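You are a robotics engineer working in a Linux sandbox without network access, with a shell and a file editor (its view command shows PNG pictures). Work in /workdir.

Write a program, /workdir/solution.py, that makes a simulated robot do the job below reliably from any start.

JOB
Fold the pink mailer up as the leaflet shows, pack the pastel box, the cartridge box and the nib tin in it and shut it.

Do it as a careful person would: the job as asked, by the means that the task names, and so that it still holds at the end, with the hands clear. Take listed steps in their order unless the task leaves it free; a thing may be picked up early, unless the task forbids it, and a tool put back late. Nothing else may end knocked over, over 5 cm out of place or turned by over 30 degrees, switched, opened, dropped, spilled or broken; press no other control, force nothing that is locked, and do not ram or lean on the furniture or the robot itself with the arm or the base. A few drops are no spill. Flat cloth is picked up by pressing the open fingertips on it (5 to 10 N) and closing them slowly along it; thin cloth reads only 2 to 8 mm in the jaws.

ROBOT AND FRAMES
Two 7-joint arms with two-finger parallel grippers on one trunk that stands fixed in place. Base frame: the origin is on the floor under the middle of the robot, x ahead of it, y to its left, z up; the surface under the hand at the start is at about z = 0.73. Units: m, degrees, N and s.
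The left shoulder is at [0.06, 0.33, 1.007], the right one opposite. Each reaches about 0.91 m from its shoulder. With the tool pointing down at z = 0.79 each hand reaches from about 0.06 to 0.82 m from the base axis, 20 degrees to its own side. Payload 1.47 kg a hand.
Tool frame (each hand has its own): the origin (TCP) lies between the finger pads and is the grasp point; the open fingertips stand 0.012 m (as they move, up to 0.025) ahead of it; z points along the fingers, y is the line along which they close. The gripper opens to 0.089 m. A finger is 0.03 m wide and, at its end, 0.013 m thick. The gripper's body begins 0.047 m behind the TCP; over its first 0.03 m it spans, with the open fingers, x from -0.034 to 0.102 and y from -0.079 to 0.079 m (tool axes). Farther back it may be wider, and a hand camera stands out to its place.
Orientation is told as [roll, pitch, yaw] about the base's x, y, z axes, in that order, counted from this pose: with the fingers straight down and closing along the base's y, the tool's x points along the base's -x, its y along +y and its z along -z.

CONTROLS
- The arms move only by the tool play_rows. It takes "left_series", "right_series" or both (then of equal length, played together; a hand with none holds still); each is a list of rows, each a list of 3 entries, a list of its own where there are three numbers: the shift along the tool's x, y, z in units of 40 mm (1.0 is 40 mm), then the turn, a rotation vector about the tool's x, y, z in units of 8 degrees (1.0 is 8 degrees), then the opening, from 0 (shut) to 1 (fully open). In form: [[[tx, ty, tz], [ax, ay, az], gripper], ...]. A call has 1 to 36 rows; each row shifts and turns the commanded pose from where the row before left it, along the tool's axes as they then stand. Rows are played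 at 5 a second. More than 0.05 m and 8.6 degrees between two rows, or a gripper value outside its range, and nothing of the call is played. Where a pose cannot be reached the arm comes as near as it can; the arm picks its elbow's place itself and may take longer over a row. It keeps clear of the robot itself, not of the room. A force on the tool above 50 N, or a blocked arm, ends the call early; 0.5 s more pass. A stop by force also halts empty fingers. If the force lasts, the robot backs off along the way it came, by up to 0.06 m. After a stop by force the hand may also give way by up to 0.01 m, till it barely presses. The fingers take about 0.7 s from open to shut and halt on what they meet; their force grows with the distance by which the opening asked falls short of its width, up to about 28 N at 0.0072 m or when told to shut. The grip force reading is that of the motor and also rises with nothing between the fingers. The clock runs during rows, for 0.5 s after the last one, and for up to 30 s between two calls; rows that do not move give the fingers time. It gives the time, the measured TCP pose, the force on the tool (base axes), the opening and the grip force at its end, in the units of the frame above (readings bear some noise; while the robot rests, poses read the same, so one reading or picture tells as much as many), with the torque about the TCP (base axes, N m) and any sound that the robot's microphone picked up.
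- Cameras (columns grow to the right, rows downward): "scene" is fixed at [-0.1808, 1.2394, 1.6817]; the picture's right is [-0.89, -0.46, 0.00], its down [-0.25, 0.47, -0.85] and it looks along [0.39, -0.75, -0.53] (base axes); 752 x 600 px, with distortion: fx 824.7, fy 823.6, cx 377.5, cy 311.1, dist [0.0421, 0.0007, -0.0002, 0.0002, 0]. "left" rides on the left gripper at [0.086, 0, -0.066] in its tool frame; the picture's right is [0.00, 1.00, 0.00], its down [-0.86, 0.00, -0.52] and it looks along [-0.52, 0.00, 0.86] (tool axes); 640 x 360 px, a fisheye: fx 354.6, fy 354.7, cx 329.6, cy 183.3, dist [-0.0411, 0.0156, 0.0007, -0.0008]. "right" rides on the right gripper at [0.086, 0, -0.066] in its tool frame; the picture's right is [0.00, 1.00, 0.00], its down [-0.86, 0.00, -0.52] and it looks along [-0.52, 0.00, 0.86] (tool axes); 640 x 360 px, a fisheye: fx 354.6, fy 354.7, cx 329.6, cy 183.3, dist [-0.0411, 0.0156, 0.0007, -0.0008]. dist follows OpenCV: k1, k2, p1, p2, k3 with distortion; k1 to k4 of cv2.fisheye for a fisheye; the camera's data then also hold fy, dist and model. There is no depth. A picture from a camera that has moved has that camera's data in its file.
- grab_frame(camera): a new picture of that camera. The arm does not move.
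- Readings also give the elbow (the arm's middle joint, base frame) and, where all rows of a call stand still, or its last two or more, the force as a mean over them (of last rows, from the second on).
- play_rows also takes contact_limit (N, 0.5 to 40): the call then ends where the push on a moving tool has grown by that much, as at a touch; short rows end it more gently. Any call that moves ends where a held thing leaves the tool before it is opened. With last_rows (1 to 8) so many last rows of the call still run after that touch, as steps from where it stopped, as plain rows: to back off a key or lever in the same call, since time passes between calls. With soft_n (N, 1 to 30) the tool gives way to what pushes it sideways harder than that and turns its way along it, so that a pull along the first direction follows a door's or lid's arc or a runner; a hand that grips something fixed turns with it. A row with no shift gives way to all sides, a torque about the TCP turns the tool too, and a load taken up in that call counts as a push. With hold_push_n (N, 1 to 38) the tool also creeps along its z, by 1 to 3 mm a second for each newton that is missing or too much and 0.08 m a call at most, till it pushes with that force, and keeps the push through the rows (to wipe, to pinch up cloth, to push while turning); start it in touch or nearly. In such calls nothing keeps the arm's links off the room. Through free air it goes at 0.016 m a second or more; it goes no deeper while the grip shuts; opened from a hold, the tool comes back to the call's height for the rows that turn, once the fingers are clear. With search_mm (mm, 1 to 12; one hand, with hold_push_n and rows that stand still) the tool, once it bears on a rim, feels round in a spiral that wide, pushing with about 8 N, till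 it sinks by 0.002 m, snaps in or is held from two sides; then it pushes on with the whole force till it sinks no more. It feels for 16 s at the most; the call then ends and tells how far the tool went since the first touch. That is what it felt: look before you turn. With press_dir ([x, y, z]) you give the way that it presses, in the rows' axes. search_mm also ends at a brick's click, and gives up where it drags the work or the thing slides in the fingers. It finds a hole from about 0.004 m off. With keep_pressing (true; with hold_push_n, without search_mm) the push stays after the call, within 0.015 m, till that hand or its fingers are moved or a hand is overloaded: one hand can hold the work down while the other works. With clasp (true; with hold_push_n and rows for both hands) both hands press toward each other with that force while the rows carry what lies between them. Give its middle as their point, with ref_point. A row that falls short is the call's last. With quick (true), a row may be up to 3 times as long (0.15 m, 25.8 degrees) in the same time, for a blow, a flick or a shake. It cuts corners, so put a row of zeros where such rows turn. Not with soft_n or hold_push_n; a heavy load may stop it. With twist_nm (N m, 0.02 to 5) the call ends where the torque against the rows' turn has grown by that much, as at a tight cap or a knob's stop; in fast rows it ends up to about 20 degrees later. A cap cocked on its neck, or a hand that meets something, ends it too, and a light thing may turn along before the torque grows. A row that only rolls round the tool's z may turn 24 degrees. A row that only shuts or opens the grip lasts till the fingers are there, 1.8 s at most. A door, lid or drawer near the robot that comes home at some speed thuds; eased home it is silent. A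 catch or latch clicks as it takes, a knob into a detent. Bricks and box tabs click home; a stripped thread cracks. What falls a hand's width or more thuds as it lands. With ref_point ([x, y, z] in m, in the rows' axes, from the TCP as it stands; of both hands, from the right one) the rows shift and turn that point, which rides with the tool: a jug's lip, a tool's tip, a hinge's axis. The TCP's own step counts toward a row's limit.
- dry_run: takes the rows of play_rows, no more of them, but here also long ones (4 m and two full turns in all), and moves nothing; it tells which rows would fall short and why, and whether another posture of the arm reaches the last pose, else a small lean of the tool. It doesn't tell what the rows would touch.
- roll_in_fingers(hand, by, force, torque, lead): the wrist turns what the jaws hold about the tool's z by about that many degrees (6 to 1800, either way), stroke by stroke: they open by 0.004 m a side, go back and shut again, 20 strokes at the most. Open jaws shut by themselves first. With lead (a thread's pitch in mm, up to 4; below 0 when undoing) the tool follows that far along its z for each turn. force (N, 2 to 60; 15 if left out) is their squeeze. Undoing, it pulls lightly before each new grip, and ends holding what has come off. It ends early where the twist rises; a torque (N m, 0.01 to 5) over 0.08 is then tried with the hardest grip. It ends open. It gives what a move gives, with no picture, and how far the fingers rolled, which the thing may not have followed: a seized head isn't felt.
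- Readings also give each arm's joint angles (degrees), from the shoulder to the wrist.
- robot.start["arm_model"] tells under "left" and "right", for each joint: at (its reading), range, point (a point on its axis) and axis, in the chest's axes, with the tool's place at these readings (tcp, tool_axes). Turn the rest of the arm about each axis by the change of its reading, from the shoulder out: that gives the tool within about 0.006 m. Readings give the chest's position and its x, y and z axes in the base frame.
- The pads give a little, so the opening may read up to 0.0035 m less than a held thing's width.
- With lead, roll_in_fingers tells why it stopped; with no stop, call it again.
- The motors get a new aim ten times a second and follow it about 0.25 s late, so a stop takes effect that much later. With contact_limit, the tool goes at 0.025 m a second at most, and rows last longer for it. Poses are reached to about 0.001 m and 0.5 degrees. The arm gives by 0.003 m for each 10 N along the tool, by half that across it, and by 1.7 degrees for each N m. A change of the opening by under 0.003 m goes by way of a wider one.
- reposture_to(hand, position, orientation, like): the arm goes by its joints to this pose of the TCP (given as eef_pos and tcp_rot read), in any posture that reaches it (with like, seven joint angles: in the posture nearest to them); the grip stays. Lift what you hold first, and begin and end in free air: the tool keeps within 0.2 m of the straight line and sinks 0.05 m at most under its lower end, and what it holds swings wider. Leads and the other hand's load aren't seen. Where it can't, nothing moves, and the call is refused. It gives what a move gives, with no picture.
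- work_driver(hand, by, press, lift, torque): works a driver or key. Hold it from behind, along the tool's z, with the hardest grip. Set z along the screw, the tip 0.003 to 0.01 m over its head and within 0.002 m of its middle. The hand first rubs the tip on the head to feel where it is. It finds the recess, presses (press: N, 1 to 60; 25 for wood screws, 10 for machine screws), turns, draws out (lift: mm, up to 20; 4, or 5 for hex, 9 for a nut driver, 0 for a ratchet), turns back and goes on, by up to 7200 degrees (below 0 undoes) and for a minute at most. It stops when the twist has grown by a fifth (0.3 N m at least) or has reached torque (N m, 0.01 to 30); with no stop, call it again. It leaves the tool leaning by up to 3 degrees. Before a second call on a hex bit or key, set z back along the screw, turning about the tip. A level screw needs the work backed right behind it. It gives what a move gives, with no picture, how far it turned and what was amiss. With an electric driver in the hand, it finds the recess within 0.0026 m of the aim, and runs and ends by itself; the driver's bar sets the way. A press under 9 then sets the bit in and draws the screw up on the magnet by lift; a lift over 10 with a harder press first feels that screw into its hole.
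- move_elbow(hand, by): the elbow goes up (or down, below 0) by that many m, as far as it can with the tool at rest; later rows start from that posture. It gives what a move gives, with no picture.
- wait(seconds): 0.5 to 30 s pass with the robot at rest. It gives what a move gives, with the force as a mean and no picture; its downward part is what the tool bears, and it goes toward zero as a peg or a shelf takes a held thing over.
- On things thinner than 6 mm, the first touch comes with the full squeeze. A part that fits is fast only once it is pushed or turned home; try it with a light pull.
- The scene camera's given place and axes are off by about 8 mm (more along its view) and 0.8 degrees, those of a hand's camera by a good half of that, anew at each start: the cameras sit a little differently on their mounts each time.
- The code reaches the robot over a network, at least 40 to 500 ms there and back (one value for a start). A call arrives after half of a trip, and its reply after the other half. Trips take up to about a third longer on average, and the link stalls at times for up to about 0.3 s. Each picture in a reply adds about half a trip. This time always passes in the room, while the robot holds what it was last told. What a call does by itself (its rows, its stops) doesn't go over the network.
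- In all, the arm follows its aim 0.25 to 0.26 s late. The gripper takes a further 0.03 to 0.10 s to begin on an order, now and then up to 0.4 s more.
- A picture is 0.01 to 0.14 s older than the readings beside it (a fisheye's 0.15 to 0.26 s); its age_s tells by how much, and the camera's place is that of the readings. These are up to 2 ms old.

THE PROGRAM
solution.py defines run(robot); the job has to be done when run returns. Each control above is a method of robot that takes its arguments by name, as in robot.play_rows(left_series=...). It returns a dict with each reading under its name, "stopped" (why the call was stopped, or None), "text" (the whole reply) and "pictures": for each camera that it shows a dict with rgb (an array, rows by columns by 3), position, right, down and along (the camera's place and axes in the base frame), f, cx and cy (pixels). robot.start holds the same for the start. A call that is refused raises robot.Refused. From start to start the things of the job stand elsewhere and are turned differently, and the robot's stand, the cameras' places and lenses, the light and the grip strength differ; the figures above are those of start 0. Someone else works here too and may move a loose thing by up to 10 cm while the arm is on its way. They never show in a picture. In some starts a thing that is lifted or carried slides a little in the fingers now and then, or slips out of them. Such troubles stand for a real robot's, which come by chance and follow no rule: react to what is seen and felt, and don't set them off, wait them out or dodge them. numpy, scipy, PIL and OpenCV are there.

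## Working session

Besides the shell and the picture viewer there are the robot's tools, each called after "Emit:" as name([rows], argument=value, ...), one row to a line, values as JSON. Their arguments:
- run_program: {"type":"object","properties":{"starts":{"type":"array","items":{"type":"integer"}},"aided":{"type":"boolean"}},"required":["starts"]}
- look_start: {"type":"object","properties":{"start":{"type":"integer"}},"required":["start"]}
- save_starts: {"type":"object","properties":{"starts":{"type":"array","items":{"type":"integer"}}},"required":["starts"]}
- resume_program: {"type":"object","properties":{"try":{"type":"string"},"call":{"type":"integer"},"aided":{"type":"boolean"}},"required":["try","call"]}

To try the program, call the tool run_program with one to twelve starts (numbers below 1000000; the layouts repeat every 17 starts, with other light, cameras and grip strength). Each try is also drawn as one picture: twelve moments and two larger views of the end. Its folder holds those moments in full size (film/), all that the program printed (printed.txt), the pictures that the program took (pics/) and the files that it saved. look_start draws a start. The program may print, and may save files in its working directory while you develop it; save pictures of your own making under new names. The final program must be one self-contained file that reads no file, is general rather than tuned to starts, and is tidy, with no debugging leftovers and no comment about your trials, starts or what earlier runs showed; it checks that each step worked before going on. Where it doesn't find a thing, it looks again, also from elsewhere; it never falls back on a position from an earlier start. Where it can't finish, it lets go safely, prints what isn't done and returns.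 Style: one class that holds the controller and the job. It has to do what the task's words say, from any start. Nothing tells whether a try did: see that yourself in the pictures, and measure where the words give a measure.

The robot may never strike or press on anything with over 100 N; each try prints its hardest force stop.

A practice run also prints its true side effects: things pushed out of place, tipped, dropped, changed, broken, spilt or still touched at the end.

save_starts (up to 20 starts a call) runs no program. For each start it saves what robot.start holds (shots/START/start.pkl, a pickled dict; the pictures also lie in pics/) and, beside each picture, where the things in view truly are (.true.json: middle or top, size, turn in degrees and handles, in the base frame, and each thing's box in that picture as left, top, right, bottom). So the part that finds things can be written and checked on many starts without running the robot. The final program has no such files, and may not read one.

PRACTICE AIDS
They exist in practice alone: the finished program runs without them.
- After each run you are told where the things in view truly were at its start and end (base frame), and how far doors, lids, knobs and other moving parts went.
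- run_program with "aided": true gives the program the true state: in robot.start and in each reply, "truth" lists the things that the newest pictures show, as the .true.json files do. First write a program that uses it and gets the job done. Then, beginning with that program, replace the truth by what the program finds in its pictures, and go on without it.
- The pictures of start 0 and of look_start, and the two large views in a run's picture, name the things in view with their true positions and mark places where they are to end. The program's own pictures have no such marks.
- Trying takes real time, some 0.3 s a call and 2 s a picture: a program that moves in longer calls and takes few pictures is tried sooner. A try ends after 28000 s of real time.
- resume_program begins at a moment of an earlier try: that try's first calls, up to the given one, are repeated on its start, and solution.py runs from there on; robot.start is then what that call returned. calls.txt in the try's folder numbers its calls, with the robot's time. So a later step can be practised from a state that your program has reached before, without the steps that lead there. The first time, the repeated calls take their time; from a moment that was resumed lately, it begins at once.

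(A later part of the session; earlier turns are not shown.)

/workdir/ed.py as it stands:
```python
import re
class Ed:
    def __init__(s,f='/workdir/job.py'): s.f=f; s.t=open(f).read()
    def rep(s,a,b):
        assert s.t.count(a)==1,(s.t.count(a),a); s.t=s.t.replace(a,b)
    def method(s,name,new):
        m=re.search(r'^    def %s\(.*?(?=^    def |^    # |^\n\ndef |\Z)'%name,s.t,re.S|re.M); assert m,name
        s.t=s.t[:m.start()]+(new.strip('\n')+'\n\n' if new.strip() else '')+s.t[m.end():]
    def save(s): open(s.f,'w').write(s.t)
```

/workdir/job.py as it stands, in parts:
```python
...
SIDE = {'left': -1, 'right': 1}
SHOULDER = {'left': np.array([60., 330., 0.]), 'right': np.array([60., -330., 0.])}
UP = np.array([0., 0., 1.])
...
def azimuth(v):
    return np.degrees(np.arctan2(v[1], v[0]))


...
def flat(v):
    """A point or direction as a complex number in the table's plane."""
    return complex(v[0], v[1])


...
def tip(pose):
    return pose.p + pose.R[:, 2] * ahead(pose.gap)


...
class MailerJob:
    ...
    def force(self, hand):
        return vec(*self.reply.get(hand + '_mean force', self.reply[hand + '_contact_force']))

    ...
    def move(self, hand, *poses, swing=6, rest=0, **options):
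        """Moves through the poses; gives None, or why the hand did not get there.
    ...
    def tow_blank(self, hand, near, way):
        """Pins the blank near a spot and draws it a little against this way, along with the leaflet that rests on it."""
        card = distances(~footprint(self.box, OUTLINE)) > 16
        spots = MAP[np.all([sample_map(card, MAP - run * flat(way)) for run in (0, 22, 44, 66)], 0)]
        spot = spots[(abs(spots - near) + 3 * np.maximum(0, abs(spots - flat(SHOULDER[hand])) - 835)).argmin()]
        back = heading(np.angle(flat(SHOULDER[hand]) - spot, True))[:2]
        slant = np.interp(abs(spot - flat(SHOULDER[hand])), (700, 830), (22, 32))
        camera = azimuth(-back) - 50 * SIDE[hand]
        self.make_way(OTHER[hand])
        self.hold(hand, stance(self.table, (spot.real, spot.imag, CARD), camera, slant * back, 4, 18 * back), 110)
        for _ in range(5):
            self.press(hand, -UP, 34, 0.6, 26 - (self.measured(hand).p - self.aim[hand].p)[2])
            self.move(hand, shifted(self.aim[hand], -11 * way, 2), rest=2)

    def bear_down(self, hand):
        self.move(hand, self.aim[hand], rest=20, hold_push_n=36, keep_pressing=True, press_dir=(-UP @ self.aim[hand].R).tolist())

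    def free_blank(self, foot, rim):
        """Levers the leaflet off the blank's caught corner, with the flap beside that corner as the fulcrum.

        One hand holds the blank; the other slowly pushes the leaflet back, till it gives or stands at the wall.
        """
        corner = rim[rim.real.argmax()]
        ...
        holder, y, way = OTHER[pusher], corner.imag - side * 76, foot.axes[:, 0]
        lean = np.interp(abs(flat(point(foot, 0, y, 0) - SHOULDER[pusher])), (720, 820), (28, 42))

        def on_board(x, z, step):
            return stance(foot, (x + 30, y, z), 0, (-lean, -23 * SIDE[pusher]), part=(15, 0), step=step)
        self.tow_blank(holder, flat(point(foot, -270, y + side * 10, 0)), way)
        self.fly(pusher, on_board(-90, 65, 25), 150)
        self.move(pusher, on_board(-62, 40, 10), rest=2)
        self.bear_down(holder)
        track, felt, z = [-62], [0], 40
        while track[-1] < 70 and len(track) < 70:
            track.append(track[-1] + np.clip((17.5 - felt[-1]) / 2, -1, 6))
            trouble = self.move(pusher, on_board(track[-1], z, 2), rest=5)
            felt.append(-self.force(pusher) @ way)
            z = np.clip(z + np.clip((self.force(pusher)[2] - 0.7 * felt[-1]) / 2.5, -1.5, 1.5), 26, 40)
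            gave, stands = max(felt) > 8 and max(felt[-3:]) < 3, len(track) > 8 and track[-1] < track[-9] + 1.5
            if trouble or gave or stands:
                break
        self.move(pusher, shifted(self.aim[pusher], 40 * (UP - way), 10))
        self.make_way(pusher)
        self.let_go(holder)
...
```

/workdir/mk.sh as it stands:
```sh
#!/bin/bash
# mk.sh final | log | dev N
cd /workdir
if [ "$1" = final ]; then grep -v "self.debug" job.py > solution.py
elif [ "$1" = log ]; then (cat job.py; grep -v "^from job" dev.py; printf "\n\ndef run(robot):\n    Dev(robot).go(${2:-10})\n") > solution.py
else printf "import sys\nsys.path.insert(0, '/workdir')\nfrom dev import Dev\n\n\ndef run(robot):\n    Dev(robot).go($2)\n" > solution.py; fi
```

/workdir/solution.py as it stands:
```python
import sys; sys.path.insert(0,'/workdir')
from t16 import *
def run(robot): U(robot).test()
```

View /workdir/runs/152_start5/film.png

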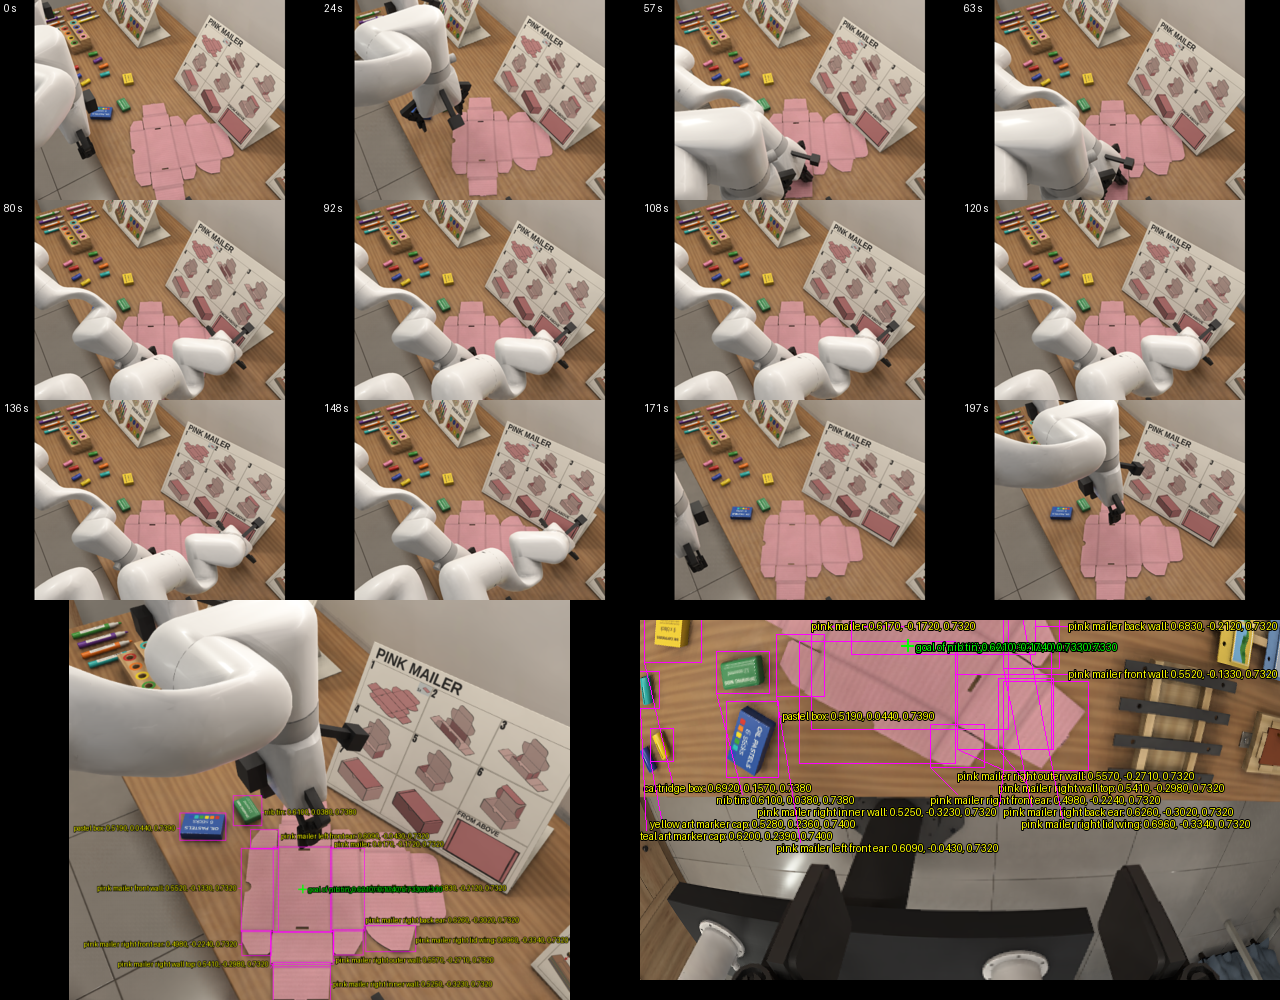

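```bash
cd /workdir && cp job.py job_v17.py && python3 - <<'EOF'
from ed import *
e=Ed()
e.rep("""        camera = azimuth(-back) - 50 * SIDE[hand]
""","")
e.rep("CARD), camera, slant * back, 4, 18 * back), 110)","CARD), azimuth(-back), slant * back, 4, 15 * back), 110)")
e.method('bear_down','''    def bear_down(self, hand):
        """Leaves a pinning hand pressing harder, unless its arm is too far stretched for that; gives its force."""
        pinned = self.aim[hand]
        if abs(flat(tip(pinned) - SHOULDER[hand])) < 770:
            if self.move(hand, pinned, rest=20, hold_push_n=36, keep_pressing=True, press_dir=(-UP @ pinned.R).tolist()):
                self.move(hand, pinned._replace(step=3), rest=2)
        return min(32, self.force(hand)[2])
''')
e.rep("""        self.bear_down(holder)
        track, felt, z = [-62], [0], 40
        while track[-1] < 70 and len(track) < 70:
            track.append(track[-1] + np.clip((17.5 - felt[-1]) / 2, -1, 6))
""","""        newtons = 0.55 * self.bear_down(holder)
        track, felt, z = [-62], [0], 40
        while track[-1] < 70 and len(track) < 90:
            track.append(track[-1] + np.clip((newtons - felt[-1]) / 2, -1, 6))
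""")
e.save()
EOF
sed -n 845,896p job.py; grep -n "TRUE" runs/152_start5/log.txt | cut -c1-190 | tail -8; grep -A32 "def free_blank" runs/152_start5/*.py | head -5; ls job_v*.py; grep "free_blank" runs/156_start37/log.txt | cut -c1-200 | sed -n '12,24p'; grep "free_blank" runs/156_start33/log.txt | cut -c1-200 | sed -n '12,24p'
```

```text
    def tow_blank(self, hand, near, way):
        """Pins the blank near a spot and draws it a little against this way, along with the leaflet that rests on it."""
        card = distances(~footprint(self.box, OUTLINE)) > 16
        spots = MAP[np.all([sample_map(card, MAP - run * flat(way)) for run in (0, 22, 44, 66)], 0)]
        spot = spots[(abs(spots - near) + 3 * np.maximum(0, abs(spots - flat(SHOULDER[hand])) - 835)).argmin()]
        back = heading(np.angle(flat(SHOULDER[hand]) - spot, True))[:2]
        slant = np.interp(abs(spot - flat(SHOULDER[hand])), (700, 830), (22, 32))
        self.make_way(OTHER[hand])
        self.hold(hand, stance(self.table, (spot.real, spot.imag, CARD), azimuth(-back), slant * back, 4, 15 * back), 110)
        for _ in range(5):
            self.press(hand, -UP, 34, 0.6, 26 - (self.measured(hand).p - self.aim[hand].p)[2])
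            self.move(hand, shifted(self.aim[hand], -11 * way, 2), rest=2)

    def bear_down(self, hand):
        """Leaves a pinning hand pressing harder, unless its arm is too far stretched for that; gives its force."""
        pinned = self.aim[hand]
        if abs(flat(tip(pinned) - SHOULDER[hand])) < 770:
            if self.move(hand, pinned, rest=20, hold_push_n=36, keep_pressing=True, press_dir=(-UP @ pinned.R).tolist()):
                self.move(hand, pinned._replace(step=3), rest=2)
        return min(32, self.force(hand)[2])

    def free_blank(self, foot, rim):
        """Levers the leaflet off the blank's caught corner, with the flap beside that corner as the fulcrum.

        One hand holds the blank; the other slowly pushes the leaflet back, till it gives or stands at the wall.
        """
        corner = rim[rim.real.argmax()]
        side = min((1, -1), key=lambda side: np.min(
            (corner - rim).real / np.maximum(abs(rim - corner), 1), where=side * (rim - corner).imag > 70, initial=1))
        pusher = 'right' if side > 0 else 'left'
        holder, y, way = OTHER[pusher], corner.imag - side * 76, foot.axes[:, 0]
        lean = np.interp(abs(flat(point(foot, 0, y, 0) - SHOULDER[pusher])), (720, 820), (28, 42))

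        def on_board(x, z, step):
            return stance(foot, (x + 30, y, z), 0, (-lean, -23 * SIDE[pusher]), part=(15, 0), step=step)
        self.tow_blank(holder, flat(point(foot, -270, y + side * 10, 0)), way)
        self.fly(pusher, on_board(-90, 65, 25), 150)
        self.move(pusher, on_board(-62, 40, 10), rest=2)
        newtons = 0.55 * self.bear_down(holder)
        track, felt, z = [-62], [0], 40
        while track[-1] < 70 and len(track) < 90:
            track.append(track[-1] + np.clip((newtons - felt[-1]) / 2, -1, 6))
            trouble = self.move(pusher, on_board(track[-1], z, 2), rest=5)
            felt.append(-self.force(pusher) @ way)
            z = np.clip(z + np.clip((self.force(pusher)[2] - 0.7 * felt[-1]) / 2.5, -1.5, 1.5), 26, 40)
            gave, stands = max(felt) > 8 and max(felt[-3:]) < 3, len(track) > 8 and track[-1] < track[-9] + 1.5
            if trouble or gave or stands:
                break
        self.move(pusher, shifted(self.aim[pusher], 40 * (UP - way), 10))
        self.make_way(pusher)
        self.let_go(holder)
        self.home(holder, self.upright(holder, self.aim[holder], 150))
80:TRUE r t=136 [ 616.8 -174.1 -121.2] (858-242j) [0.73, 0.736] None overlap None L [ 555.8 -329.5  740.8] [ 4.5  1.  21.4] R [ 881.2 -324.3  757.2] [-7.7 -2.6  4.8]
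83:TRUE r t=140 [ 617.8 -173.1 -121.2] (859-241j) [0.73, 0.735] None overlap None L [ 555.7 -329.6  740.8] [ 4.6  0.  21.2] R [ 885.4 -324.2  757.2] [-8.9 -2.3  5.8]
86:TRUE r t=144 [ 617.8 -172.8 -121.2] (859-241j) [0.73, 0.733] None overlap None L [ 555.4 -329.7  740.8] [ 4.1  0.8 21.6] R [ 890.3 -320.9  754. ] [ 0.  -0.1 -0. ]
89:TRUE r t=148 [ 617.8 -172.8 -121.2] (859-241j) [0.73, 0.733] None overlap None L [ 555.4 -329.7  740.8] [ 3.7  0.6 21.7] R [ 897.8 -320.   753.6] [-0.   0.1  0. ]
92:TRUE r t=152 [ 617.8 -172.8 -121.2] (859-241j) [0.73, 0.733] None overlap None L [ 555.3 -329.7  740.8] [ 3.6  0.9 21.4] R [ 862.  -322.9  793.4] [0.4 0.1 0.1]
97:TRUE after t=161 [ 616.9 -172.3 -121.3] (858-241j) [0.73, 0.733] None overlap None L [ 517.  -284.5  815.4] [ 0.3 -0.6  0.1] R [ 398.4 -429.4 1010.2] [ 0.9  0.5 -0.3]
108:TRUE overlap 7.776801880055274 [ 851.2 -242.4    9. ]
109:TRUE end t=186 [ 616.9 -172.3 -121.3] (858-241j) [0.73, 0.733] None overlap None L [ 570.9  110.7 1025.4] [ 0.1 -0.  -0.1] R [ 568.9 -238.9 1028.9] [ 0.3 -0.   0. ]
job_v1.py
job_v10.py
job_v11.py
job_v12.py
job_v13.py
job_v14.py
job_v15.py
job_v16.py
job_v17.py
job_v2.py
job_v3.py
job_v4.py
job_v5.py
job_v6.py
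job_v7.py
job_v8.py
job_v9.py
  28 l t=66 free_blank:868<prepare:1309 tip=[-29.5 213.1   8.6] err=[-13.6  -7.6  26. ] F=[-7.3 -8.2 24.7] gap=0.0 q=[42, 48, 13, 93, -33, 16, 26] el=1166 oF=[-0.2  0.   0.2]
  29 l t=68 free_blank:868<prepare:1309 tip=[-21.4 221.9   8.7] err=[-13.6  -6.4  26.1] F=[-6.5 -7.5 25.9] gap=0.0 q=[43, 47, 13, 95, -34, 16, 28] el=1167 oF=[ 0.1  0.1 -0.1]
  30 r t=72 fly:402<free_blank:869 tip=[-183.1   78.5   57.9] err=[ 1.2 -0.4 -0.2] F=[ 0.3  0.4 -0.3] gap=0.0 q=[-26, 32, 33, 119, 47, 6, -44] el=1234 oF=[-5.9 -7.2 25.2]
  31 r t=74 free_blank:870<prepare:1309 tip=[-204.2   59.3   34.2] err=[ 0.3 -0.2  1.1] F=[-0.1 -0.1 -0.1] gap=0.0 q=[-22, 38, 30, 112, 44, 6, -42] el=1209 oF=[-5.7 -6.9 25.2]
  32 l t=79 free_blank:871<prepare:1309 tip=[-20.2 223.3   8.6] err=[-12.3  -5.1  26.1] F=[ 1.4 -7.7 35.5] gap=0.0 q=[43, 47, 13, 95, -34, 16, 28] el=1170 oF=[ 0.2  0.  -0.1]
  33 r t=82 free_blank:876<prepare:1309 tip=[-208.1   56.2   34.3] err=[0.7 0.8 1.2] F=[-0.1  0.1  0.1] gap=0.0 q=[-22, 39, 28, 111, 43, 7, -42] el=1206 oF=[ 1.3 -7.6 35.5]
  34 r t=84 free_blank:876<prepare:1309 tip=[-211.8   51.3   34.2] err=[1.3 0.1 1.1] F=[-0.  -0.1  0.1] gap=0.0 q=[-21, 40, 28, 109, 42, 8, -41] el=1204 oF=[ 1.4 -7.9 35.3]
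  35 r t=86 free_blank:876<prepare:1309 tip=[-215.9   47.1   34. ] err=[1.6 0.1 0.9] F=[-0.2 -0.2 -0.1] gap=0.0 q=[-20, 40, 26, 108, 42, 8, -40] el=1200 oF=[ 1.1 -7.7 35.1]
  36 r t=89 free_blank:876<prepare:1309 tip=[-221.3   42.8   34.5] err=[ 0.4 -0.1  1.4] F=[-0.1 -0.1  0.1] gap=0.0 q=[-19, 41, 25, 106, 41, 9, -39] el=1198 oF=[ 1.1 -7.5 35.1]
  37 r t=91 free_blank:876<prepare:1309 tip=[-224.9   39.3   34.5] err=[1.1 0.6 1.4] F=[2.4 2.5 1.6] gap=0.0 q=[-18, 41, 24, 105, 40, 10, -39] el=1194 oF=[ 0.9 -7.4 35. ]
  38 r t=94 free_blank:876<prepare:1309 tip=[-227.6   37.8   34.3] err=[2.7 3.1 1.6] F=[ 8.6 10.6  5.2] gap=0.0 q=[-17, 42, 24, 104, 40, 11, -38] el=1195 oF=[-0.  -7.1 34.7]
  39 r t=96 free_blank:876<prepare:1309 tip=[-229.9   36.8   34.4] err=[1.9 3.6 3.2] F=[ 8.7 11.3  7.4] gap=0.0 q=[-17, 42, 24, 104, 39, 11, -38] el=1191 oF=[-0.8 -7.6 34.3]
  40 r t=98 free_blank:876<prepare:1309 tip=[-232.2   35.4   34.3] err=[1.  3.5 4. ] F=[ 7.7 11.7  8.2] gap=0.0 q=[-17, 42, 23, 103, 39, 11, -38] el=1195 oF=[-1.5 -7.4 34. ]
  28 r t=69 free_blank:868<prepare:1309 tip=[ 42.9 215.9   8.4] err=[14.4 -8.2 25. ] F=[  8.7 -11.1  33.5] gap=0.0 q=[47, 18, -8, 149, 0, -12, 6] el=1268 oF=[-0.  -0.2  0.3]
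  29 l t=74 fly:402<free_blank:869 tip=[193.3  80.6  57.6] err=[-0.3  0.2  0.1] F=[-0.   0.5 -0.1] gap=0.0 q=[20, 37, 9, 114, -19, -9, 43] el=1209 oF=[ 5.9 -8.4 36.4]
  30 l t=76 free_blank:870<prepare:1309 tip=[212.3  59.7  32. ] err=[ 0.1  0.3 -0.5] F=[ 0.4 -0.3 -0.1] gap=0.0 q=[18, 44, 10, 107, -19, -8, 41] el=1186 oF=[ 6.6 -8.2 34.7]
  31 r t=81 free_blank:871<prepare:1309 tip=[ 41.6 218.8   8.3] err=[13.3 -5.4 25. ] F=[ 5.6 -8.4 35.9] gap=0.0 q=[47, 18, -8, 149, 0, -12, 6] el=1270 oF=[ 0.1  0.3 -0. ]
  32 l t=83 free_blank:876<prepare:1309 tip=[216.8  55.4  31.8] err=[ 0.6  0.4 -0.7] F=[ 0.1 -0.1 -0.1] gap=0.0 q=[17, 44, 10, 105, -19, -7, 41] el=1179 oF=[ 5.5 -8.  36.1]
  33 l t=86 free_blank:876<prepare:1309 tip=[220.6  50.9  32.5] err=[ 0.4  0.5 -0. ] F=[-0.1 -0.   0.1] gap=0.0 q=[16, 45, 11, 104, -19, -6, 40] el=1176 oF=[ 5.5 -7.8 36.1]
  34 l t=88 free_blank:876<prepare:1309 tip=[223.8  47.1  32.4] err=[-0.3  1.1 -0.1] F=[-0.1 -0.3 -0.1] gap=0.0 q=[16, 46, 11, 103, -19, -6, 40] el=1172 oF=[ 5.2 -7.4 36.3]
  35 l t=90 free_blank:876<prepare:1309 tip=[227.9  42.2  33.7] err=[-0.2  0.8  1.2] F=[-1.3  1.4  1.5] gap=0.0 q=[15, 47, 12, 101, -19, -5, 40] el=1171 oF=[ 4.9 -7.5 36.2]
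  36 l t=93 free_blank:876<prepare:1309 tip=[231.1  38.1  34.1] err=[-1.   1.2  1.6] F=[-2.5  4.   3.8] gap=0.0 q=[15, 47, 13, 100, -20, -4, 39] el=1168 oF=[ 4.9 -7.4 36. ]
  37 l t=95 free_blank:876<prepare:1309 tip=[232.8  35.6  34.1] err=[-3.2  3.1  1.6] F=[-6.3 10.   5.1] gap=0.0 q=[14, 48, 13, 99, -20, -3, 39] el=1168 oF=[ 5.  -7.1 36. ]
  38 l t=97 free_blank:876<prepare:1309 tip=[234.6  32.9  34.1] err=[-3.4  2.6  2.8] F=[-6.3 10.8  7. ] gap=0.0 q=[14, 48, 14, 98, -20, -3, 38] el=1162 oF=[ 5.1 -7.  35.8]
  39 l t=99 free_blank:876<prepare:1309 tip=[236.6  30.4  33.6] err=[-3.1  2.2  2.9] F=[-6.   9.4  6.9] gap=0.0 q=[14, 49, 14, 97, -20, -3, 38] el=1164 oF=[ 5.2 -7.  35.9]
  40 l t=102 free_blank:876<prepare:1309 tip=[238.6  28.   33.8] err=[-3.3  2.3  3.4] F=[-5.9 10.   7.6] gap=0.0 q=[14, 49, 14, 97, -20, -2, 38] el=1159 oF=[ 5.  -6.7 35.9]
```

Emit:
run_program(starts=[39,22,5], aided=true)

```text
start 39: the program ran to its end; ended at 215 s after 103 calls; force stops 0; side effects: none; picture: runs/158_start39/film.png
truly, at the start (base frame, m): pink mailer middle [0.637, -0.207, 0.733], turned -112.0 degrees; pastel box middle [0.519, 0.044, 0.739], turned 146.0 degrees; pink mailer inside top [0.64, -0.208, 0.735], turned -112.0 degrees; cartridge box middle [0.692, 0.157, 0.738], turned 72.0 degrees; nib tin middle [0.61, 0.038, 0.738], turned 89.0 degrees; pink mailer right front ear middle [0.527, -0.276, 0.732], turned to 1.1 degrees (shut 90.0, open 0.0); pink mailer right outer wall middle [0.593, -0.314, 0.732], turned to 1.0 degrees (shut 90.0, open 0.0); pink mailer right wall top middle [0.581, -0.342, 0.732], turned to 0.1 degrees (shut 90.0, open 0.0); pink mailer right inner wall middle [0.569, -0.37, 0.732], turned to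 0.1 degrees (shut 90.0, open 0.0); pink mailer front wall middle [0.566, -0.178, 0.733], turned to 0.1 degrees (shut 90.0, open 0.0); pink mailer right back ear middle [0.666, -0.333, 0.732], turned to 1.3 degrees (shut 90.0, open 0.0); yellow art marker cap middle [0.528, 0.236, 0.74], turned 102.0 degrees; pink mailer back wall middle [0.708, -0.236, 0.733], turned to -0.1 degrees (shut 90.0, open 0.0); blue art marker cap middle [0.507, 0.286, 0.74], turned 102.0 degrees; album spacer middle [0.564, -0.488, 0.747], turned -90.0 degrees; album spacer middle [0.52, -0.488, 0.747], turned -90.0 degrees
truly, at the end (base frame, m): pink mailer middle [0.614, -0.172, 0.732], turned -120.0 degrees; pastel box middle [0.519, 0.044, 0.739], turned 146.0 degrees; pink mailer inside top [0.617, -0.174, 0.733], turned -120.0 degrees; cartridge box middle [0.692, 0.157, 0.738], turned 72.0 degrees; nib tin middle [0.61, 0.038, 0.738], turned 89.0 degrees; pink mailer right outer wall middle [0.556, -0.273, 0.732], turned to 0.0 degrees (shut 90.0, open 0.0); pink mailer right wall top middle [0.54, -0.299, 0.732], turned to -0.6 degrees (shut 90.0, open 0.0); pink mailer right front ear middle [0.496, -0.227, 0.732], turned to 0.9 degrees (shut 90.0, open 0.0); pink mailer right back ear middle [0.626, -0.302, 0.732], turned to 1.0 degrees (shut 90.0, open 0.0); pink mailer right inner wall middle [0.525, -0.325, 0.732], turned to 0.6 degrees (shut 90.0, open 0.0); pink mailer front wall middle [0.548, -0.134, 0.732], turned to -0.1 degrees (shut 90.0, open 0.0); pink mailer back wall middle [0.68, -0.211, 0.732], turned to 0.1 degrees (shut 90.0, open 0.0); yellow art marker cap middle [0.528, 0.236, 0.74], turned 102.0 degrees; teal art marker cap middle [0.62, 0.239, 0.74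], turned 82.0 degrees; pink mailer right lid wing middle [0.697, -0.332, 0.732], turned to 1.3 degrees (shut 90.0, open 0.0); pink mailer left front ear middle [0.602, -0.043, 0.732], turned to -0.1 degrees (shut 90.0, open 0.0)
truly, parts that move: pink mailer right front ear turns from 90 (shut) to 0 (open) degrees: 1.1 at the start, 0.9 to 1.1 on the way, 0.9 at the end; pink mailer right outer wall turns from 90 (shut) to 0 (open) degrees: 1 at the start, 0 to 1.1 on the way, 0 at the end; pink mailer right wall top turns from 90 (shut) to 0 (open) degrees: 0.1 at the start, -0.7 to 1.2 on the way, -0.6 at the end; pink mailer right inner wall turns from 90 (shut) to 0 (open) degrees: 0.1 at the start, -0 to 0.8 on the way, 0.6 at the end; pink mailer front wall turns from 90 (shut) to 0 (open) degrees: 0.1 at the start, -0.1 to 0.1 on the way, -0.1 at the end; pink mailer right back ear turns from 90 (shut) to 0 (open) degrees: 1.3 at the start, 0.9 to 1.3 on the way, 1 at the end; pink mailer back wall turns from 90 (shut) to 0 (open) degrees: -0.1 at the start, -0.1 to 0.1 on the way, 0.1 at the end; pink mailer left front ear turns from 90 (shut) to 0 (open) degrees: -0.1 at the start, -0.1 to -0.1 on the way, -0.1 at the end

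start 22: the program ran to its end; ended at 195 s after 104 calls; force stops 0; side effects: none; picture: runs/158_start22/film.png
truly, at the start (base frame, m): pink mailer middle [0.637, -0.206, 0.733], turned -112.0 degrees; pastel box middle [0.519, 0.044, 0.739], turned 146.0 degrees; pink mailer inside top [0.64, -0.208, 0.734], turned -112.0 degrees; cartridge box middle [0.692, 0.157, 0.738], turned 72.0 degrees; nib tin middle [0.61, 0.038, 0.738], turned 89.0 degrees; yellow art marker cap middle [0.528, 0.236, 0.74], turned 102.0 degrees; blue art marker cap middle [0.507, 0.286, 0.74], turned 102.0 degrees; pink mailer right front ear middle [0.527, -0.276, 0.732], turned to 1.0 degrees (shut 90.0, open 0.0); teal art marker cap middle [0.62, 0.239, 0.74], turned 82.0 degrees; pink mailer front wall middle [0.566, -0.177, 0.733], turned to 0.1 degrees (shut 90.0, open 0.0); red art marker cap middle [0.517, 0.347, 0.74], turned 87.0 degrees; orange art marker cap middle [0.636, 0.291, 0.74], turned 89.0 degrees; pink mailer right outer wall middle [0.592, -0.314, 0.731], turned to 0.9 degrees (shut 90.0, open 0.0); pink mailer right wall top middle [0.581, -0.342, 0.731], turned to 0.1 degrees (shut 90.0, open 0.0); pink mailer right inner wall middle [0.569, -0.37, 0.732], turned to 0.1 degrees (shut 90.0, open 0.0); pink art marker cap middle [0.506, 0.392, 0.74], turned 103.0 degrees
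truly, at the end (base frame, m): pink mailer middle [0.606, -0.171, 0.732], turned -121.0 degrees; pastel box middle [0.519, 0.044, 0.739], turned 146.0 degrees; pink mailer inside top [0.609, -0.173, 0.733], turned -121.0 degrees; cartridge box middle [0.692, 0.157, 0.738], turned 72.0 degrees; nib tin middle [0.61, 0.038, 0.738], turned 89.0 degrees; pink mailer right outer wall middle [0.547, -0.271, 0.732], turned to 0.6 degrees (shut 90.0, open 0.0); pink mailer right wall top middle [0.531, -0.297, 0.732], turned to 1.1 degrees (shut 90.0, open 0.0); pink mailer right back ear middle [0.616, -0.3, 0.732], turned to 1.2 degrees (shut 90.0, open 0.0); pink mailer right front ear middle [0.487, -0.224, 0.732], turned to 1.1 degrees (shut 90.0, open 0.0); pink mailer right inner wall middle [0.515, -0.323, 0.733], turned to 0.1 degrees (shut 90.0, open 0.0); pink mailer back wall middle [0.672, -0.21, 0.732], turned to 0.2 degrees (shut 90.0, open 0.0); pink mailer front wall middle [0.54, -0.132, 0.732], turned to 0.3 degrees (shut 90.0, open 0.0); yellow art marker cap middle [0.528, 0.236, 0.74], turned 102.0 degrees; teal art marker cap middle [0.62, 0.239, 0.74], turned 82.0 degrees; pink mailer right lid wing middle [0.687, -0.332, 0.732], turned to 1.4 degrees (shut 90.0, open 0.0); pink mailer left front ear middle [0.596, -0.041, 0.732], turned to 1.0 degrees (shut 90.0, open 0.0)
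truly, parts that move: pink mailer right front ear turns from 90 (shut) to 0 (open) degrees: 1 at the start, 0.9 to 1.1 on the way, 1.1 at the end; pink mailer front wall turns from 90 (shut) to 0 (open) degrees: 0.1 at the start, -0.2 to 0.3 on the way, 0.3 at the end; pink mailer right outer wall turns from 90 (shut) to 0 (open) degrees: 0.9 at the start, -0.1 to 0.9 on the way, 0.6 at the end; pink mailer right wall top turns from 90 (shut) to 0 (open) degrees: 0.1 at the start, 0.1 to 1.4 on the way, 1.1 at the end; pink mailer right inner wall turns from 90 (shut) to 0 (open) degrees: 0.1 at the start, 0.1 to 0.2 on the way, 0.1 at the end; pink mailer left front ear turns from 90 (shut) to 0 (open) degrees: -0.1 at the start, -0.1 to 1 on the way, 1 at the end; pink mailer right back ear turns from 90 (shut) to 0 (open) degrees: 1.1 at the start, 0.9 to 1.2 on the way, 1.2 at the end; pink mailer back wall turns from 90 (shut) to 0 (open) degrees: -0.1 at the start, -0.1 to 0.3 on the way, 0.2 at the end

start 5: the program ran to its end; ended at 191 s after 102 calls; force stops 0; side effects: none; picture: runs/158_start5/film.png
truly, at the start (base frame, m): pink mailer middle [0.637, -0.206, 0.733], turned -112.0 degrees; pastel box middle [0.519, 0.044, 0.739], turned 146.0 degrees; pink mailer inside top [0.641, -0.208, 0.734], turned -112.0 degrees; cartridge box middle [0.692, 0.157, 0.738], turned 72.0 degrees; nib tin middle [0.61, 0.038, 0.738], turned 89.0 degrees; yellow art marker cap middle [0.528, 0.236, 0.74], turned 102.0 degrees; blue art marker cap middle [0.507, 0.286, 0.74], turned 102.0 degrees; pink mailer right front ear middle [0.527, -0.276, 0.732], turned to 1.0 degrees (shut 90.0, open 0.0); red art marker cap middle [0.517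, 0.347, 0.74], turned 87.0 degrees; teal art marker cap middle [0.62, 0.239, 0.74], turned 82.0 degrees; pink mailer front wall middle [0.566, -0.178, 0.733], turned to 0.1 degrees (shut 90.0, open 0.0); pink art marker cap middle [0.506, 0.392, 0.74], turned 103.0 degrees; orange art marker cap middle [0.636, 0.291, 0.74], turned 89.0 degrees; pink mailer right outer wall middle [0.593, -0.314, 0.732], turned to 0.9 degrees (shut 90.0, open 0.0); pink mailer right wall top middle [0.581, -0.342, 0.732], turned to 0.1 degrees (shut 90.0, open 0.0); pink mailer right inner wall middle [0.57, -0.37, 0.732], turned to 0.1 degrees (shut 90.0, open 0.0)
truly, at the end (base frame, m): pink mailer middle [0.605, -0.173, 0.732], turned -121.0 degrees; pastel box middle [0.519, 0.044, 0.739], turned 146.0 degrees; pink mailer inside top [0.609, -0.175, 0.733], turned -121.0 degrees; cartridge box middle [0.692, 0.157, 0.738], turned 72.0 degrees; nib tin middle [0.61, 0.038, 0.738], turned 89.0 degrees; pink mailer right outer wall middle [0.546, -0.272, 0.732], turned to 0.0 degrees (shut 90.0, open 0.0); pink mailer right wall top middle [0.53, -0.299, 0.732], turned to 1.2 degrees (shut 90.0, open 0.0); pink mailer right back ear middle [0.616, -0.302, 0.732], turned to 1.1 degrees (shut 90.0, open 0.0); pink mailer right front ear middle [0.487, -0.225, 0.732], turned to 1.0 degrees (shut 90.0, open 0.0); pink mailer right inner wall middle [0.515, -0.325, 0.732], turned to 0.0 degrees (shut 90.0, open 0.0); pink mailer back wall middle [0.671, -0.212, 0.732], turned to 0.1 degrees (shut 90.0, open 0.0); pink mailer front wall middle [0.54, -0.134, 0.732], turned to -0.1 degrees (shut 90.0, open 0.0); yellow art marker cap middle [0.528, 0.236, 0.74], turned 102.0 degrees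; teal art marker cap middle [0.62, 0.239, 0.74], turned 82.0 degrees; pink mailer right lid wing middle [0.686, -0.333, 0.732], turned to 1.0 degrees (shut 90.0, open 0.0); pink mailer left front ear middle [0.595, -0.043, 0.732], turned to -0.1 degrees (shut 90.0, open 0.0)
truly, parts that move: pink mailer right front ear turns from 90 (shut) to 0 (open) degrees: 1 at the start, 0.9 to 1.1 on the way, 1 at the end; pink mailer front wall turns from 90 (shut) to 0 (open) degrees: 0.1 at the start, -0.2 to 0.1 on the way, -0.1 at the end; pink mailer right outer wall turns from 90 (shut) to 0 (open) degrees: 0.9 at the start, -0.1 to 1 on the way, 0 at the end; pink mailer right wall top turns from 90 (shut) to 0 (open) degrees: 0.1 at the start, 0.1 to 1.4 on the way, 1.2 at the end; pink mailer right inner wall turns from 90 (shut) to 0 (open) degrees: 0.1 at the start, 0 to 0.2 on the way, 0 at the end; pink mailer left front ear turns from 90 (shut) to 0 (open) degrees: -0.1 at the start, -0.1 to -0.1 on the way, -0.1 at the end; pink mailer right back ear turns from 90 (shut) to 0 (open) degrees: 1.1 at the start, 0.9 to 1.2 on the way, 1.1 at the end; pink mailer back wall turns from 90 (shut) to 0 (open) degrees: -0 at the start, -0.1 to 0.1 on the way, 0.1 at the end
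```

```bash
cd /workdir; for d in runs/158_start*; do echo == $d; grep "TRUE overlap\|^!\|TRUE after" $d/log.txt | cut -c1-170 | head; done; ./mk.sh log; grep -n "self.debug" job.py | head -20; python3 -m pyflakes job.py 2>/dev/null | head; awk 'length>130' job.py | wc -l
```

```text
== runs/158_start22
TRUE overlap 30.99999999999996 [ 863.5 -244.1    3. ]
!  84 left let_go:1033<free_blank:895 stopped in row 10 (left hand): the held thing left the tool; the commanded pose is now the measured one
TRUE after t=161 [ 606.  -171.  -120.8] (848-238j) [0.73, 0.733] None overlap None L [ 479.9 -209.6  880.5] [ 0.9  0.1 -0.2] R [ 399.2 -429.7 1008.6] [ 0.   0.5 -0.1]
TRUE overlap -8.323184450484023 [ 856.3 -233.8   20. ]
== runs/158_start39
TRUE overlap 30.00000000000002 [ 863.8 -242.     3. ]
TRUE after t=178 [ 613.8 -172.3 -120. ] (857-235j) [0.73, 0.733] None overlap None L [ 471.7 -215.3  880. ] [-0.5  0.2  0.6] R [ 400.1 -431.1 1011.1] [-0.1 -0.8  0.1]
TRUE overlap -6.6403002169505125 [ 865.4 -231.6   21. ]
== runs/158_start5
TRUE overlap 30.99999999999996 [ 865.3 -243.6    3. ]
!  82 left let_go:1033<free_blank:895 stopped in row 10 (left hand): the held thing left the tool; the commanded pose is now the measured one
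TRUE after t=158 [ 605.1 -172.8 -120.7] (847-239j) [0.73, 0.733] None overlap None L [ 479.2 -209.7  880.1] [-0.6 -1.1 -0.3] R [ 400.  -432.5 1010.2] [ 0.9  0.7 -0.3]
TRUE overlap -9.884399824993121 [ 860.1 -233.1   21. ]
539:        self.debug = state, matches, misses(state), np.sqrt(np.diag(doubt))
569:        self.debug = best[0]
5
```

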